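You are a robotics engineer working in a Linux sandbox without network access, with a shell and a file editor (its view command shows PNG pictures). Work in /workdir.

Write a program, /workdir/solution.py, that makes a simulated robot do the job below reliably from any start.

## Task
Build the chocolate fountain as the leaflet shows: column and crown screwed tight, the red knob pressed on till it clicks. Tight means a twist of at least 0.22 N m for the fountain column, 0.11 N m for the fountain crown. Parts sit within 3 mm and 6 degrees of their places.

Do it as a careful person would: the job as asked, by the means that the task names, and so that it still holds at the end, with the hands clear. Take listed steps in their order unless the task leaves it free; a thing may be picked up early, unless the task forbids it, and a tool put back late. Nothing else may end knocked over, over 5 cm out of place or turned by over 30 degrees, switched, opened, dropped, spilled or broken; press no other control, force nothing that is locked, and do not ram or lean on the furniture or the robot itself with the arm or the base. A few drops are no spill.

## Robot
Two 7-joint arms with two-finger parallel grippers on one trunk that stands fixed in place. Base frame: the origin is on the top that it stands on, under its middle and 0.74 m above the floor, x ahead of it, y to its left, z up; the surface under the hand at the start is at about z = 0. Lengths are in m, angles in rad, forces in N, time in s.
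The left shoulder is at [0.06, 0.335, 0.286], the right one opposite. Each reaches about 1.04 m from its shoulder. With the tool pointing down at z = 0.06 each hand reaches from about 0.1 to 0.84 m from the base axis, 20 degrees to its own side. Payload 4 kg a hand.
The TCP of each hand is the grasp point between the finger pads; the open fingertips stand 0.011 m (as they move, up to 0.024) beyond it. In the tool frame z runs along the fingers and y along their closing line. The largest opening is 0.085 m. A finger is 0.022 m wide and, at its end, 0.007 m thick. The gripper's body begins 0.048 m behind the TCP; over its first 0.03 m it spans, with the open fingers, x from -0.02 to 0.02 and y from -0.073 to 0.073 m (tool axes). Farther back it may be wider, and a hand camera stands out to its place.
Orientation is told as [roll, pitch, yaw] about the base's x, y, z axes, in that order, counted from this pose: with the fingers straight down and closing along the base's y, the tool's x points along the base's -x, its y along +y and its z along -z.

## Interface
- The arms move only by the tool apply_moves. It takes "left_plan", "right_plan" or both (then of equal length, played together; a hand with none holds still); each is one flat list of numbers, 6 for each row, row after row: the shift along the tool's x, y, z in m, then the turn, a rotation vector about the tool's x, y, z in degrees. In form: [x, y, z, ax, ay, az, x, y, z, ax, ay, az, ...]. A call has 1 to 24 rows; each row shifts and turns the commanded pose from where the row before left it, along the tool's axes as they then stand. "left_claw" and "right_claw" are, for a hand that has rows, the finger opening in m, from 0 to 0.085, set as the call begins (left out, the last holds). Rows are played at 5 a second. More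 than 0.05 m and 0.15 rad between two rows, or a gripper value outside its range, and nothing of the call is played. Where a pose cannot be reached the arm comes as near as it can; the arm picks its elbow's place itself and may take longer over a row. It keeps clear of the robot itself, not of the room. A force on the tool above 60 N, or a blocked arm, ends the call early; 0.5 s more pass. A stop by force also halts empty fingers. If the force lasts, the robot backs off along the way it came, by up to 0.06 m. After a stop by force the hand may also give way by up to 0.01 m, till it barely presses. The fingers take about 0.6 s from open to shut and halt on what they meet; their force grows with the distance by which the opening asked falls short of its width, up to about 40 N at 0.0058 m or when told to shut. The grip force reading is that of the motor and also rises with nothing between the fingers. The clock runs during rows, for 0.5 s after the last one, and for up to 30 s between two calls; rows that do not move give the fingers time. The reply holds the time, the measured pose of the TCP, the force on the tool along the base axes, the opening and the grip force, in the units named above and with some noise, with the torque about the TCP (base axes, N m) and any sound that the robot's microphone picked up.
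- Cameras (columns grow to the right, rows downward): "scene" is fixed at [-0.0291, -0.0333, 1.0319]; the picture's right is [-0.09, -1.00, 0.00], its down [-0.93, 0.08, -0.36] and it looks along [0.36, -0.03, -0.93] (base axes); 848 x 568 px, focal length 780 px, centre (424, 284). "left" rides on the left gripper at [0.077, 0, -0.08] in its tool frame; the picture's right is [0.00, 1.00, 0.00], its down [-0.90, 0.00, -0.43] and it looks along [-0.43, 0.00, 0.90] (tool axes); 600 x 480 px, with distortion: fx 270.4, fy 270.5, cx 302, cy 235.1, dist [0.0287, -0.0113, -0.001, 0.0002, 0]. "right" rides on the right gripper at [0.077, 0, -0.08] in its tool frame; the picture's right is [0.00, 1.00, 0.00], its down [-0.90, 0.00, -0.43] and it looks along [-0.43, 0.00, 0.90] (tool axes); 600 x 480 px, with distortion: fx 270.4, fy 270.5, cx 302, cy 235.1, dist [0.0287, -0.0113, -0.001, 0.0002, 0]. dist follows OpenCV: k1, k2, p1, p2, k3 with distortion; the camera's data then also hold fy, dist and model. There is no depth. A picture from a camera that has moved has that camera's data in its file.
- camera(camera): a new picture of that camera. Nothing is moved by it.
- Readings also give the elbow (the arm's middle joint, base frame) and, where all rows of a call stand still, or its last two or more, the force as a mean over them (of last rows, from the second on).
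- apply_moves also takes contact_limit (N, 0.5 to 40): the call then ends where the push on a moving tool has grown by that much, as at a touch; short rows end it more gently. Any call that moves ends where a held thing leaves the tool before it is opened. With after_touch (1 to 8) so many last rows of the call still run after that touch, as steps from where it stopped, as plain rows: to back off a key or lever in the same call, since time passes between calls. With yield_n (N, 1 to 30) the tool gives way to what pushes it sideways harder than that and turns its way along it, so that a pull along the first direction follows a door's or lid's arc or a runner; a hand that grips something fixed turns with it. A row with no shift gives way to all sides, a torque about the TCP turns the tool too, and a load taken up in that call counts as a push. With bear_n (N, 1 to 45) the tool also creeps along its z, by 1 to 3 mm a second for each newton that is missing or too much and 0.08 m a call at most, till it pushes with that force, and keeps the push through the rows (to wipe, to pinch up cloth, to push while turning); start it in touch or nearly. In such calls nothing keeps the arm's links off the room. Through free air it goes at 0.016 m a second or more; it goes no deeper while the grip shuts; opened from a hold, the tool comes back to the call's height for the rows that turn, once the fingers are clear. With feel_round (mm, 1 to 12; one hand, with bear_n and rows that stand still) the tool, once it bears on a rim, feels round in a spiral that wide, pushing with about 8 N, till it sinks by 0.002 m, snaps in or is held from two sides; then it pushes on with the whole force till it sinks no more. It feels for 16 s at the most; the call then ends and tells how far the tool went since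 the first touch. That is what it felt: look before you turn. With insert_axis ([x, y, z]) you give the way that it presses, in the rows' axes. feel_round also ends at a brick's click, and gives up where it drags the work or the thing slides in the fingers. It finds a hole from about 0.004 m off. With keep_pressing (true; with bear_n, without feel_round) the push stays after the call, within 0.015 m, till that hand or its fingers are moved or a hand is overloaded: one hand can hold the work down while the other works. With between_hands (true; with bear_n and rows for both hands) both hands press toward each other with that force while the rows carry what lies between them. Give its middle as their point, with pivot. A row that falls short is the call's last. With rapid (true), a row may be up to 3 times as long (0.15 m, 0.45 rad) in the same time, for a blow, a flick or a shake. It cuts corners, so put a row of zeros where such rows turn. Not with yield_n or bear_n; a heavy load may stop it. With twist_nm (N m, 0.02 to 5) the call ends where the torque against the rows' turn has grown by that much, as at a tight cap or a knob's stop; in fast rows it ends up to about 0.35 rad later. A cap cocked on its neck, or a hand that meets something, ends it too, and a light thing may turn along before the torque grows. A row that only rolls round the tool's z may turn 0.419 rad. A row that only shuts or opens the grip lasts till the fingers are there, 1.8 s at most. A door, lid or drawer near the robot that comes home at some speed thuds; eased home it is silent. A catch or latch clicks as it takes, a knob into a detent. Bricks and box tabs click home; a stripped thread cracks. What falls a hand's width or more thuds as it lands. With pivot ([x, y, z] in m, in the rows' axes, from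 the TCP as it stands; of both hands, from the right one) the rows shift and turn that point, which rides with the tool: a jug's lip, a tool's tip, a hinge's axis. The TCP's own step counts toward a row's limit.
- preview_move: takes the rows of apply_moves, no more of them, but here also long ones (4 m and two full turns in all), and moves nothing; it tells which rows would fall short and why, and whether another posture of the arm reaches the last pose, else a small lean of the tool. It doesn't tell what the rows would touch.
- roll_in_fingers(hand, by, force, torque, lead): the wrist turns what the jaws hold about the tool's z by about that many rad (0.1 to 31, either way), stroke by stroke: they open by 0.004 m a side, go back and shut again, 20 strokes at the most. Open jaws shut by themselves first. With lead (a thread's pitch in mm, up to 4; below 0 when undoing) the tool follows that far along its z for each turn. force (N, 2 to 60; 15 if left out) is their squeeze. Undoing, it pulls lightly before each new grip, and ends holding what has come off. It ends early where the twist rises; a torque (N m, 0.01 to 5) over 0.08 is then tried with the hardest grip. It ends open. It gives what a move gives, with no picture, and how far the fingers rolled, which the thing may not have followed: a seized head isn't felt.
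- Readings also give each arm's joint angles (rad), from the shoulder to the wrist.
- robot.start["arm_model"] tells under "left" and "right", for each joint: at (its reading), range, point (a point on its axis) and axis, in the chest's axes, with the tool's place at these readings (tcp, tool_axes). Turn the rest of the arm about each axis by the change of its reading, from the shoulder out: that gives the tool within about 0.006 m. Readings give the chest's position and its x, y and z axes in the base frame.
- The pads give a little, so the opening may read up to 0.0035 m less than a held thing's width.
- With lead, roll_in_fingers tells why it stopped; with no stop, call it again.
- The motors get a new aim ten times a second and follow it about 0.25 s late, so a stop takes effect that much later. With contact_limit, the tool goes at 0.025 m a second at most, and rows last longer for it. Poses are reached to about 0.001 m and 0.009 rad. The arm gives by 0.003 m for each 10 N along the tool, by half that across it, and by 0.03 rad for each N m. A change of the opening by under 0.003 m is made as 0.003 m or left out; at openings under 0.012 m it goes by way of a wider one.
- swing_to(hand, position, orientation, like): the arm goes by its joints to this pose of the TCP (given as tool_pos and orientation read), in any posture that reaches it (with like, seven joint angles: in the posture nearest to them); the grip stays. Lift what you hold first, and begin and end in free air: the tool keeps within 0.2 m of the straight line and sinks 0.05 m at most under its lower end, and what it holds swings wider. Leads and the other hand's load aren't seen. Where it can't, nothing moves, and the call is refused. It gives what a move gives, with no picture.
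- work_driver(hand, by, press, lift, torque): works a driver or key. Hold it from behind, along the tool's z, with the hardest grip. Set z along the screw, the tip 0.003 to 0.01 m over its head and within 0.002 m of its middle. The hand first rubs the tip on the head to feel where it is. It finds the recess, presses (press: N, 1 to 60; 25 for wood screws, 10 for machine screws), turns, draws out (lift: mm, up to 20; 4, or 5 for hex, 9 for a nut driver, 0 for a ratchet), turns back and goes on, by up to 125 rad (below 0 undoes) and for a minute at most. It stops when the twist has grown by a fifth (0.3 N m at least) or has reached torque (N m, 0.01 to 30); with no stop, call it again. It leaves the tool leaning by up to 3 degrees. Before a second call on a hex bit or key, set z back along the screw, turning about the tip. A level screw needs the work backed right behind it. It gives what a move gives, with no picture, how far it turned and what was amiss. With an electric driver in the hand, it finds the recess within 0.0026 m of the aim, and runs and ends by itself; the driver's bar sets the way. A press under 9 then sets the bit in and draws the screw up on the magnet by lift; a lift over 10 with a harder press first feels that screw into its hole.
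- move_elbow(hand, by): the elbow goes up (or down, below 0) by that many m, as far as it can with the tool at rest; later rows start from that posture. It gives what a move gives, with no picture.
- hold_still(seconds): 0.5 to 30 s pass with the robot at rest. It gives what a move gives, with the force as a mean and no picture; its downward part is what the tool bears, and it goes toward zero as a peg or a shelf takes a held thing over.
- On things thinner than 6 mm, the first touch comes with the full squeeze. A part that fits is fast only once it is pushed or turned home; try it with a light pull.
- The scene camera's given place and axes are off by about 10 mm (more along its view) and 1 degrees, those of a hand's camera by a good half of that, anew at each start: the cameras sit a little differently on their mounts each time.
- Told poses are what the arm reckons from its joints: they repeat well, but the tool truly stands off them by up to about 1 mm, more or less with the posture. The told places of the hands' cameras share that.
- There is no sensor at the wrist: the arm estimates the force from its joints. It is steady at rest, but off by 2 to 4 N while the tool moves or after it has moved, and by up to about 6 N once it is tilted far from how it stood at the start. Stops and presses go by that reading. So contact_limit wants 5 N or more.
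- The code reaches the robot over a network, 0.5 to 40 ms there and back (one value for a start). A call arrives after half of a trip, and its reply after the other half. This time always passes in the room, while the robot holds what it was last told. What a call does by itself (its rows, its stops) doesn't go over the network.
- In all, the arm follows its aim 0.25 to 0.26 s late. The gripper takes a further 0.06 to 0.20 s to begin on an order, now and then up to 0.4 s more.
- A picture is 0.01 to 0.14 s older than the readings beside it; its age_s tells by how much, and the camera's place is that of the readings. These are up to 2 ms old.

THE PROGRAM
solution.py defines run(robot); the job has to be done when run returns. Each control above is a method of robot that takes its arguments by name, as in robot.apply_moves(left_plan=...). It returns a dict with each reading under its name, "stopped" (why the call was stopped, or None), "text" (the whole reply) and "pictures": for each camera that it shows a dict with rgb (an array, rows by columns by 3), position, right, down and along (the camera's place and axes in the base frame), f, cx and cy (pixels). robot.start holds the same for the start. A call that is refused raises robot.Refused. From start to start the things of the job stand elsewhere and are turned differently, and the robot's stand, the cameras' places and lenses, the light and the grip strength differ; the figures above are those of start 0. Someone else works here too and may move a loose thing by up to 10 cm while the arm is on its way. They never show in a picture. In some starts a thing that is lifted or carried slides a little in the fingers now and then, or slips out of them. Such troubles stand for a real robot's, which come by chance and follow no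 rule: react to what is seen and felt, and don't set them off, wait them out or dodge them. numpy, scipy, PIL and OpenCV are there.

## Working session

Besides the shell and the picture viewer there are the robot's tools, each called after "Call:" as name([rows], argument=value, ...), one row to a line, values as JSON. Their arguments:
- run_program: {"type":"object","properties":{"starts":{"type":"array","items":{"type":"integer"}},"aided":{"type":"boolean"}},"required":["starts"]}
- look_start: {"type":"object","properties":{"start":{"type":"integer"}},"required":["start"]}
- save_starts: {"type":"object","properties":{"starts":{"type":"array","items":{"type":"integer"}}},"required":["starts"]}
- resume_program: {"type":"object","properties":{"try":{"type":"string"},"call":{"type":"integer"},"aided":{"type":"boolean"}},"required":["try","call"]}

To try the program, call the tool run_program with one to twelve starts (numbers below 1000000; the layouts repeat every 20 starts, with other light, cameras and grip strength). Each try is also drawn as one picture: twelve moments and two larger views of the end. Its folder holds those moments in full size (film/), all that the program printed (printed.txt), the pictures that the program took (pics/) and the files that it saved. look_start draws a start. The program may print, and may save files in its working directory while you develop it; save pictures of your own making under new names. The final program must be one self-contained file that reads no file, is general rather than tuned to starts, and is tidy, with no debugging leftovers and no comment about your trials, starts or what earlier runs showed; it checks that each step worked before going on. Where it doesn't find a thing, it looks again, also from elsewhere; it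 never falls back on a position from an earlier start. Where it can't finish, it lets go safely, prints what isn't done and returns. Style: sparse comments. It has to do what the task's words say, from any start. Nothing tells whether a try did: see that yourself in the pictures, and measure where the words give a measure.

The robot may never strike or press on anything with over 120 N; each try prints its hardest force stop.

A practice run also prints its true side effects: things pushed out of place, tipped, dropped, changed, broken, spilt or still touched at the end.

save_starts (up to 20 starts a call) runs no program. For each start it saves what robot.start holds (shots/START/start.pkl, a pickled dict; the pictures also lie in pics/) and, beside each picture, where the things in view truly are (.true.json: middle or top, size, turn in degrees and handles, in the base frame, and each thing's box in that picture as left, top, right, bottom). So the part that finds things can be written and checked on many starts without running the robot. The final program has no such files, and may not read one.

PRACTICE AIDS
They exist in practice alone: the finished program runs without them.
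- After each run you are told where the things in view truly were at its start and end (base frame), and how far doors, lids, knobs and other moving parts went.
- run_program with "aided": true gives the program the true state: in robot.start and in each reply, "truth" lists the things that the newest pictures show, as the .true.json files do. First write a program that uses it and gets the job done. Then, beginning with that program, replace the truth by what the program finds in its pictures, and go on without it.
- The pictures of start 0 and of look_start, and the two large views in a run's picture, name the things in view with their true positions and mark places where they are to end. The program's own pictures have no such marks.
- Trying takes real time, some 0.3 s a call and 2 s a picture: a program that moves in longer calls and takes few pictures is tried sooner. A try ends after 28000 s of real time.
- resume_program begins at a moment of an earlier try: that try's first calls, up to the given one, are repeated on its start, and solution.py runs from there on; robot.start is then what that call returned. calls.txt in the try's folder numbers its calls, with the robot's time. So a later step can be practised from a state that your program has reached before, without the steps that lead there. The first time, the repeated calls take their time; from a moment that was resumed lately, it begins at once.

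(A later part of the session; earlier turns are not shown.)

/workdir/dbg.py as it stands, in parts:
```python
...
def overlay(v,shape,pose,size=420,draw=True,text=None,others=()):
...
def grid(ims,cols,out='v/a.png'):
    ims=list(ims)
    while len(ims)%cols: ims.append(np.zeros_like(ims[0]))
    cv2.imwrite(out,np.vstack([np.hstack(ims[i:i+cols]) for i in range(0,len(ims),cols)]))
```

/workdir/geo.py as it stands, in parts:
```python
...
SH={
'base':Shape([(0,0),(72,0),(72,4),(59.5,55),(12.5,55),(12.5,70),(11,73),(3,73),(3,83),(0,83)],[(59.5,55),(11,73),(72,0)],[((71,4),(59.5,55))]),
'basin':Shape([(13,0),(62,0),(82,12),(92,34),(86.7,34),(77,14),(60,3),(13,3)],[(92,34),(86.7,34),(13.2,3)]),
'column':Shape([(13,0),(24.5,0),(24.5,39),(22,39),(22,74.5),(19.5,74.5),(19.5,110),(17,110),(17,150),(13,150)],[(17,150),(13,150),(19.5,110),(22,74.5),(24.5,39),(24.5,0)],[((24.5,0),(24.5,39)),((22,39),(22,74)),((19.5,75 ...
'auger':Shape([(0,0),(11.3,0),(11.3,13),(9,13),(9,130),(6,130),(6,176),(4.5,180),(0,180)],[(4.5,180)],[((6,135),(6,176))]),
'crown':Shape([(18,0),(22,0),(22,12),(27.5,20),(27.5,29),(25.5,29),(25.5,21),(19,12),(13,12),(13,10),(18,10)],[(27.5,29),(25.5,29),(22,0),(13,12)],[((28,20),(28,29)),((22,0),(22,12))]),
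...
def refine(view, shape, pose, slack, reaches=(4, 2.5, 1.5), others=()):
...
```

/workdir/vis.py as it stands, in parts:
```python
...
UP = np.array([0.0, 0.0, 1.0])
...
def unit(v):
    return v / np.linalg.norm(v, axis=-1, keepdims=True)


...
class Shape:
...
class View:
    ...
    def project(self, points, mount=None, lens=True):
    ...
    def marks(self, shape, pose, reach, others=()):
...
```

View /workdir/v/a.png

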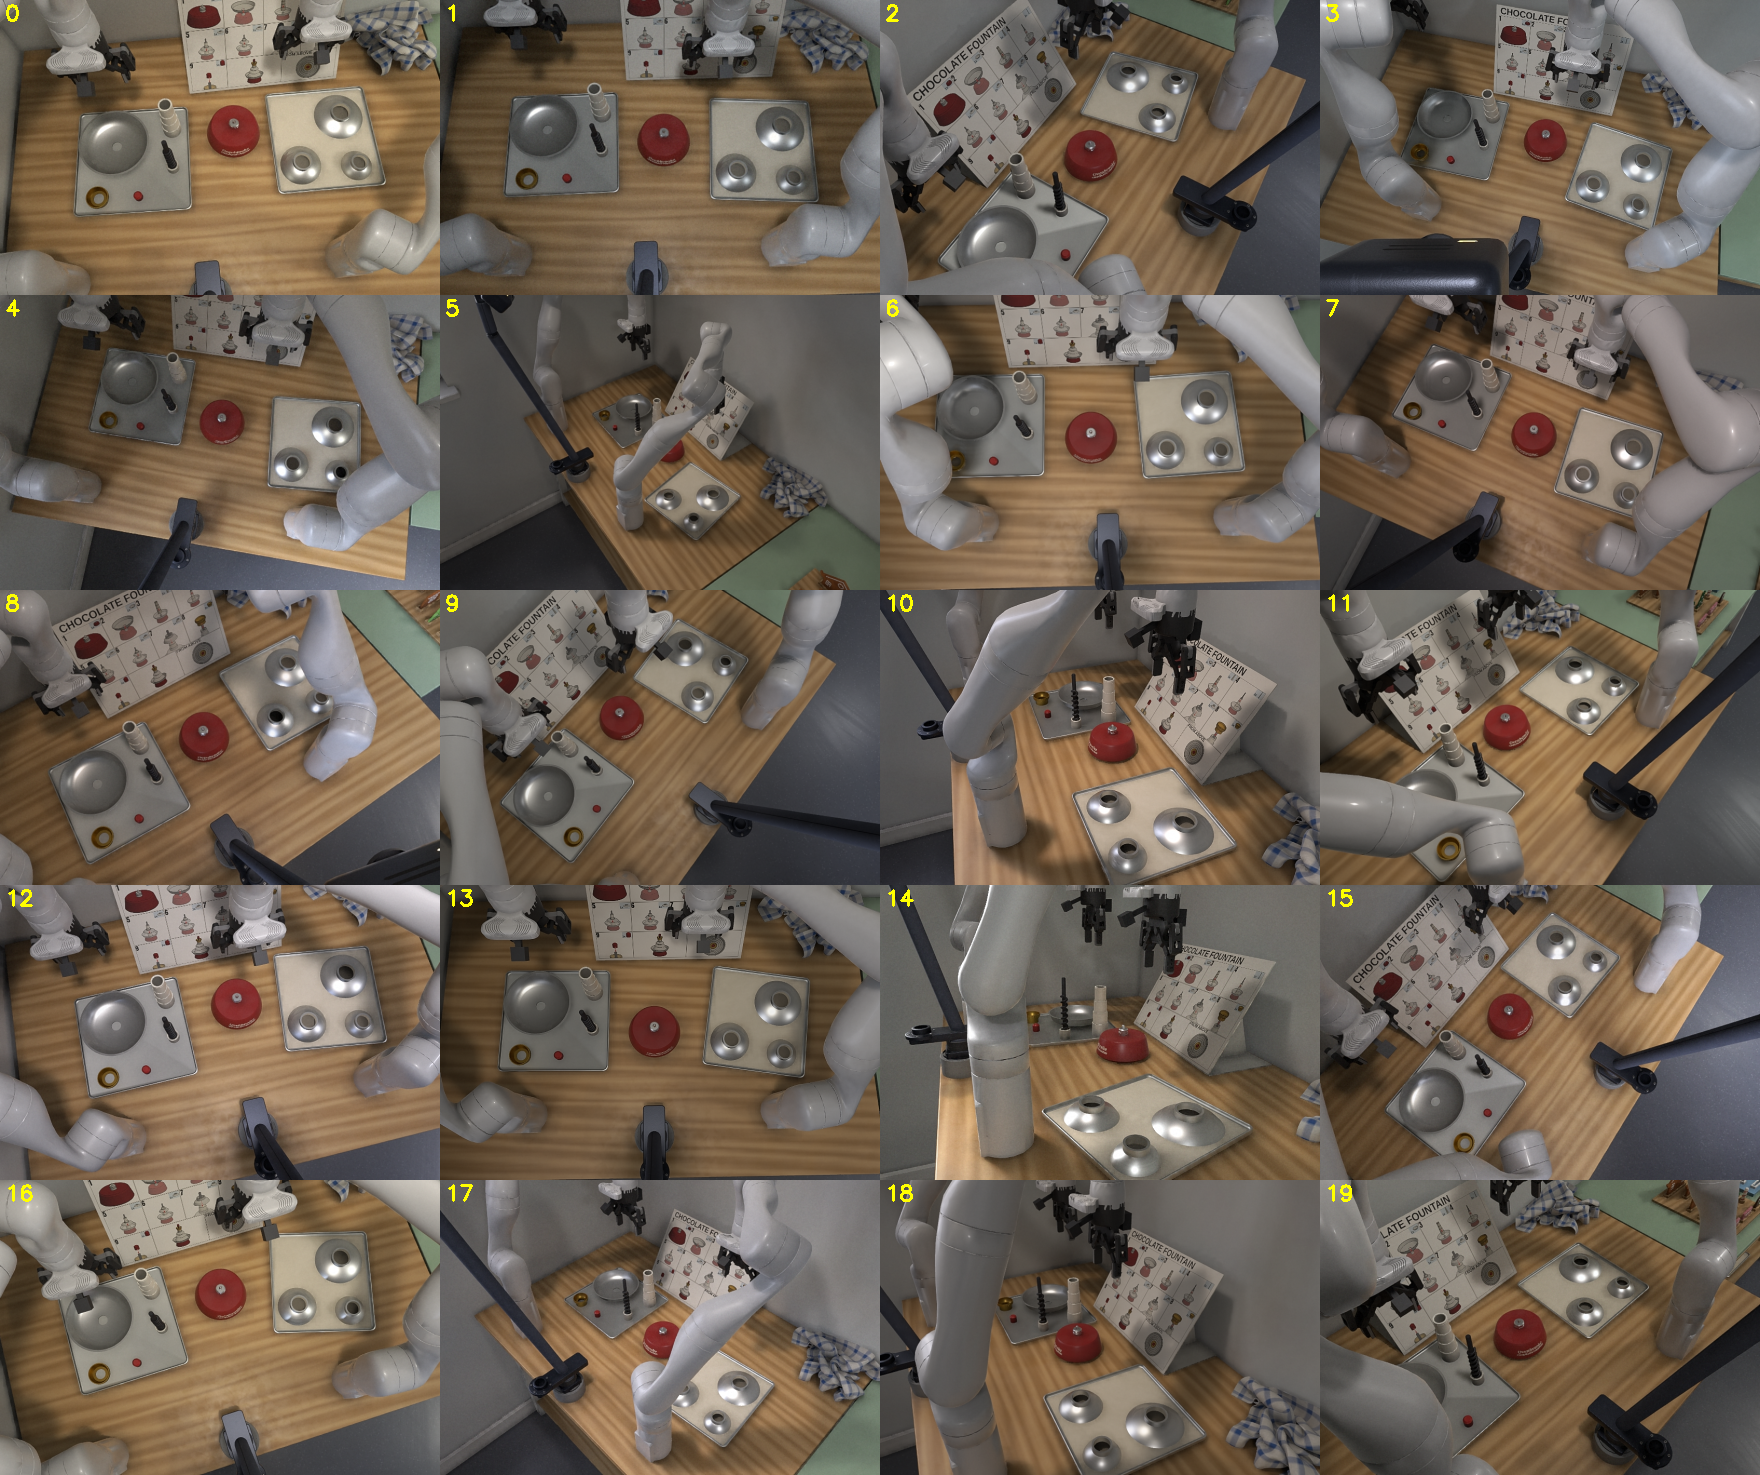

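```bash
cd /workdir && python - <<'EOF'
import pickle
T=pickle.load(open('truth.pkl','rb'))
for k in T[0]: print(k,{tuple(t[k]['size']) for t in T.values() if k in t})
EOF
cat > t9.py <<'EOF'
import pickle
from geo import *; from dbg import *
np.set_printoptions(precision=4,suppress=True,linewidth=200)
CAL={'left':np.r_[8.1e-3,-9.55e-3,-12.45e-3,np.radians([-0.32,0.02,-0.05])],'right':np.r_[3.05e-3,5.25e-3,-6.03e-3,np.radians([0.25,-0.12,-0.61])]}
def V(run,i):
    L=pickle.load(open(f'runs/{run}_start0/log.pkl','rb'))
    if isinstance(i,str): i=[k for k,x in enumerate(L) if x[1]==i][-1]
    c,t,P,r,tr=L[i]; return View(P,CAL[c],r[c+'_grip_width'])
B=np.array([0.412,-0.098,0])
if __name__=='__main__':
    ims=[]
    for run,i,n,p in (('006',11,'base',B),('006',2,'base',B),('006',10,'base',B),('012',9,'column',B+[0,0,.058]),('011',4,'auger',np.array([0.3291,0.069,0.2389])),('014','over','knob',np.array([0.4115,-0.0987,0.2593])),('014','crown on','crown',B+[0,0,.204]),('012',0,'large',np.array([0.432,-0.392,0.004])),('013',15,'crown',np.array([0.263,0.262,0.004]))):
        v=V(run,i); pose,s=refine(v,SH[n],(p,UP),[.002,.002,.001,.003,.003]); print(n,pose,s)
        ims.append(overlay(v,SH[n],pose,560,text=n))
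    grid(ims,3)
EOF
python t9.py
```

```text
fountain base {(0.144, 0.144, 0.083)}
fountain basin {(0.182, 0.182, 0.034)}
fountain auger {(0.023, 0.023, 0.18)}
large fountain tier {(0.134, 0.134, 0.032)}
middle fountain tier {(0.108, 0.108, 0.032)}
small fountain tier {(0.082, 0.082, 0.032)}
fountain column {(0.049, 0.049, 0.15)}
fountain crown {(0.056, 0.056, 0.029)}
auger knob {(0.022, 0.022, 0.023)}
leaflet {(0.42, 0.193, 0.265)}
tier tray {(0.28, 0.29, 0.011)}
basin tray {(0.3, 0.29, 0.034)}
base (array([ 0.4122, -0.0971, -0.0019]), array([-0.0033,  0.0074,  1.    ])) 0.42021648222345775
base (array([ 0.4123, -0.0976,  0.0003]), array([-0.0001, -0.0018,  1.    ])) 0.43427488061118924
base (array([ 0.4118, -0.0988, -0.0018]), array([ 0.0267, -0.0005,  0.9996])) 0.47585106631714175
column (array([ 0.4126, -0.0986,  0.058 ]), array([-0.0037, -0.0039,  1.    ])) 0.23477020823181055
auger (array([0.3287, 0.0685, 0.239 ]), array([-0.0001, -0.0002,  1.    ])) 0.5991107191397741
knob (array([ 0.4119, -0.099 ,  0.2596]), array([ 0.    , -0.0007,  1.    ])) 0.5017042911811794
crown (array([ 0.4119, -0.0985,  0.2057]), array([0.0005, 0.0054, 1.    ])) 0.6830670934636561
large (array([ 0.4322, -0.393 ,  0.003 ]), array([-0.0007, -0.0007,  1.    ])) 0.7969706585696601
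crown (array([0.263 , 0.2619, 0.0055]), array([ 0.0119, -0.0012,  0.9999])) 0.41866884884031724
```

View /workdir/v/a.png

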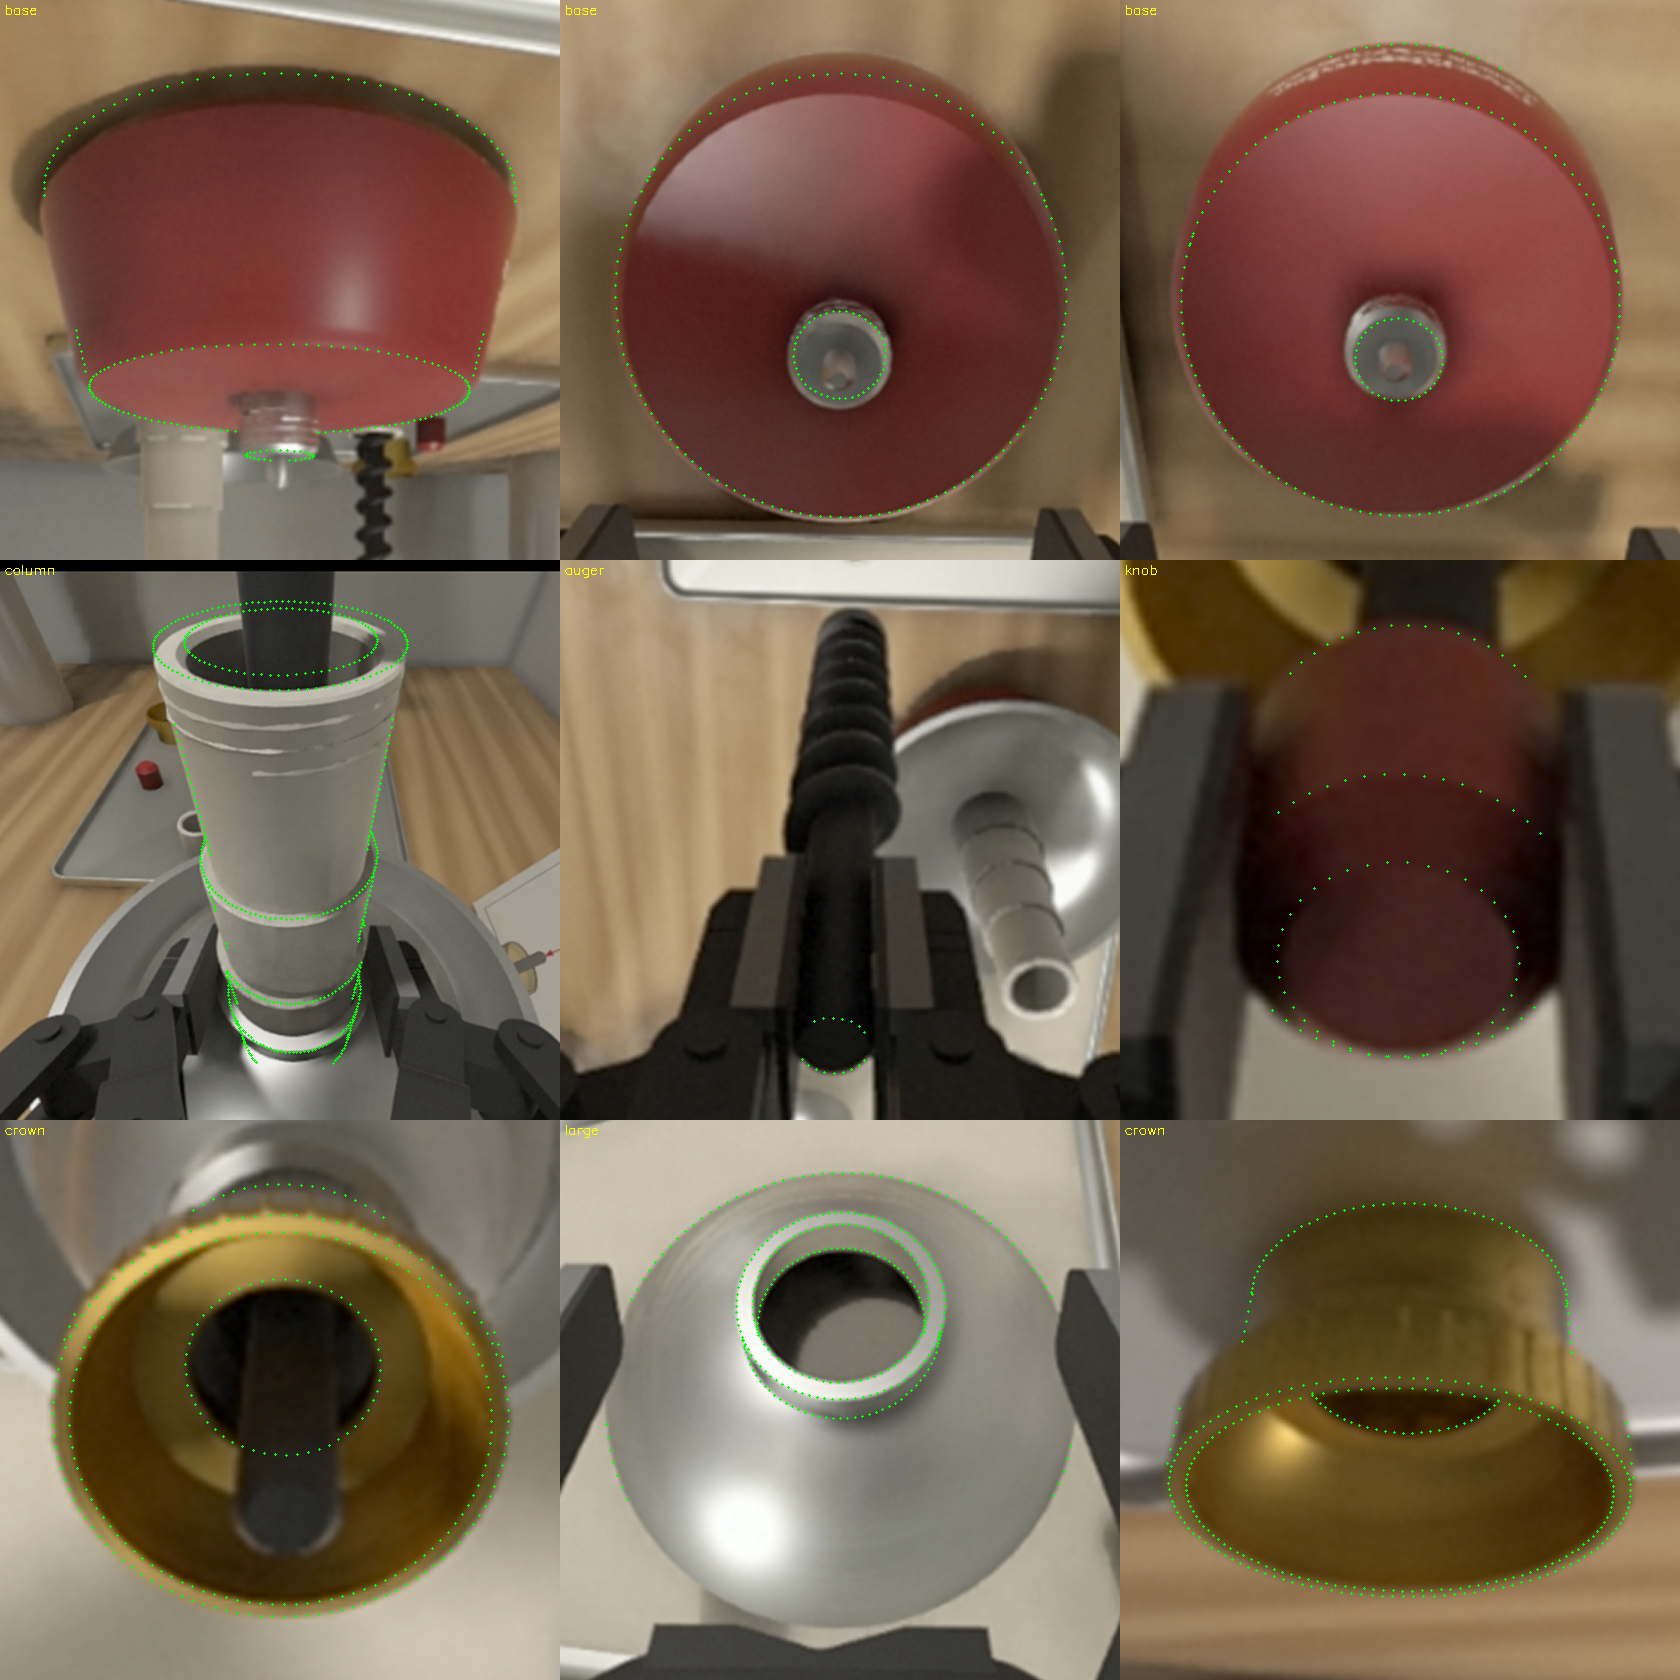

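```bash
cd /workdir && cat > t10.py <<'EOF'
from t9 import *
import functools,sys
@functools.lru_cache(None)
def LOG(run): return pickle.load(open(f'runs/{run}_start0/log.pkl','rb'))
def V(run,i):
    L=LOG(run)
    if isinstance(i,str): i=[k for k,x in enumerate(L) if x[1]==i][-1]
    c,t,P,r,tr=L[i]; return View(P,CAL[c],r[c+'_grip_width'])
def dims(shape,obs,zsig=1.0,reaches=(3,2,1.5,1.5),others=lambda p:()):
    views=[V(r,i) for r,i,_ in obs]; P0=np.array([p for _,_,p in obs],float); n=len(shape.rings); r0=shape.rings.copy()
    x=np.zeros(2*n+3*len(obs))
    for reach in reaches:
        ms=[v.marks(shape,(p+d*1e-3,UP),reach,others(p)) for v,p,d in zip(views,P0,x[2*n:].reshape(-1,3))]
        def res(x,lab=False):
            rings=r0+x[:2*n].reshape(-1,2)*1e-3; out=[]
            for v,p,d,m in zip(views,P0,x[2*n:].reshape(-1,3),ms):
                k=m['labels']<n; l=m['labels'][k]; u=unit(m['points'][k,:2])
                w=np.c_[u*rings[l,:1],rings[l,1]]+p+d*1e-3
                e=((v.project(w)-m['found'][k])*m['normals'][k]).sum(1)
                out.append(np.c_[e,m['weight'][k],l] if lab else e*m['weight'][k])
            if lab: return np.vstack(out)
            return np.concatenate(out+[x[:2*n]/3,(x[2*n:].reshape(-1,3)/[0.7,0.7,0.3]).ravel()])
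        x=least_squares(res,x,loss='soft_l1',f_scale=0.3).x
        shape.rings=r0+x[:2*n].reshape(-1,2)*1e-3
    E=res(x,True)
    for k in range(n):
        e=E[E[:,2]==k]; print('  ring',(shape.rings[k]*1e3).round(1),len(e),'inl %.2f w %.2f'%(np.mean(np.abs(e[:,0])<0.6),e[:,1].mean()) if len(e) else '')
    print(x[2*n:].reshape(-1,3).round(1).tolist())
    return [overlay(v,shape,(p+d*1e-3,UP),560) for v,p,d in zip(views,P0,x[2*n:].reshape(-1,3))]
if __name__=='__main__':
    base=Shape([(0,0),(60,0),(60,7),(72,7),(63,51),(59,55),(12.5,55),(12.5,70),(9.7,73),(3,73),(3,83),(0,83)],[(72,8),(63,51),(59,55),(12.5,70),(9.7,73)],[((71.5,9),(63,50))])
    a=dims(base,[('006',i,B) for i in (11,2,10,1,4,5,7,8,9,16)],reaches=(4,3,2,1.5,1.5))
    col=Shape([(13,0),(24.5,0),(24.5,39),(22,41),(22,74.5),(19.5,76.5),(19.5,110),(17,112),(17,148),(16,150),(13,150)],[(16.6,149),(13,149),(19.5,110),(22,74.5),(24.5,39),(24.5,0)],[((24.5,0),(24.5,39)),((22,42),(22,74)),((19.5,77),(19.5,110)),((17,112),(17,144))])
    Cc=np.array([0.439,0.0655,0.004]); Bc=B+[0,0,.058]
    b=dims(col,[('012',13,Bc),('012',23,Bc),('012',27,Bc),('011',0,Bc),('011',13,Bc),('011',11,Bc),('007',10,Cc),('007',11,Cc),('006',10,Cc),('006',8,Cc),('013',9,Bc),('012',9,Bc)])
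    cr=Shape([(18,0),(22,0),(22,12),(27.5,20),(27.5,29),(25.5,29),(25.5,21),(19,12),(13,12),(13,10),(18,10)],[(27.5,29),(25.2,29),(22,0),(12.5,13),(27.7,20)],[((28,20),(28,29)),((22,0),(22,12))])
    K=np.array([0.263,0.262,0.004])
    c=dims(cr,[('014','crown on',B+[0,0,.204]),('013',15,K),('014','crown tight',B+[0,0,.198]),('014','end',B+[0,0,.198]),('013',14,K),('013',26,B+[0,0,.204]),('013',28,B+[0,0,.204]),('013',24,B+[0,0,.204]),('006',12,K),('006',13,K)])
    grid(a[:3]+b[:2]+b[-1:]+c[:3],3)
EOF
python t10.py
```

```text
  ring [72.3  6.5] 464 inl 0.73 w 0.62
  ring [64.1 44. ] 446 inl 0.38 w 0.29
  ring [58.3 54.2] 1022 inl 0.76 w 0.62
  ring [12.7 69.9] 392 inl 0.69 w 0.77
  ring [11.  73.1] 358 inl 0.41 w 0.69
[[0.6, -0.0, -0.5], [0.3, 0.6, 3.0], [0.4, -1.8, -0.1], [-0.1, -2.4, 0.0], [-0.1, -2.1, 0.0], [0.2, 0.8, 3.0], [-0.3, -1.4, 0.7], [-0.3, -2.0, -0.0], [0.2, -2.2, -0.1], [0.4, 0.3, -0.8]]
  ring [ 16.7 149.4] 588 inl 0.53 w 0.54
  ring [ 13.2 148.9] 347 inl 0.54 w 0.61
  ring [ 19.3 109.8] 415 inl 0.56 w 0.69
  ring [21.9 73.3] 415 inl 0.62 w 0.66
  ring [24.3 37.6] 386 inl 0.61 w 0.63
  ring [24.4 -1.4] 305 inl 0.72 w 0.60
[[-0.3, -1.5, 0.1], [0.1, -0.0, 0.0], [-0.2, -2.9, -0.1], [-0.5, -1.3, 0.4], [-0.8, -1.3, 0.1], [-0.5, -1.3, -0.0], [-0.1, -0.6, -0.0], [0.4, -0.7, -0.4], [0.3, -0.3, -0.0], [0.0, -0.0, -0.0], [0.1, 0.2, -1.8], [-0.0, -0.1, 0.1]]
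  ring [27.8 29.4] 927 inl 0.67 w 0.68
  ring [25.8 29.9] 880 inl 0.78 w 0.69
  ring [21.9  1. ] 299 inl 0.78 w 0.59
  ring [12.8 13.9] 348 inl 0.80 w 0.68
  ring [28.  21.1] 472 inl 0.66 w 0.57
[[-0.1, -0.9, -0.1], [0.3, -0.1, 0.6], [-0.1, -1.2, -0.0], [-0.1, -0.8, 0.0], [0.0, 0.0, 0.3], [-0.6, -0.5, -0.5], [-0.3, -0.5, -0.6], [0.4, -2.5, -0.6], [-0.5, 0.2, 0.3], [-0.3, 0.2, 0.2]]
```

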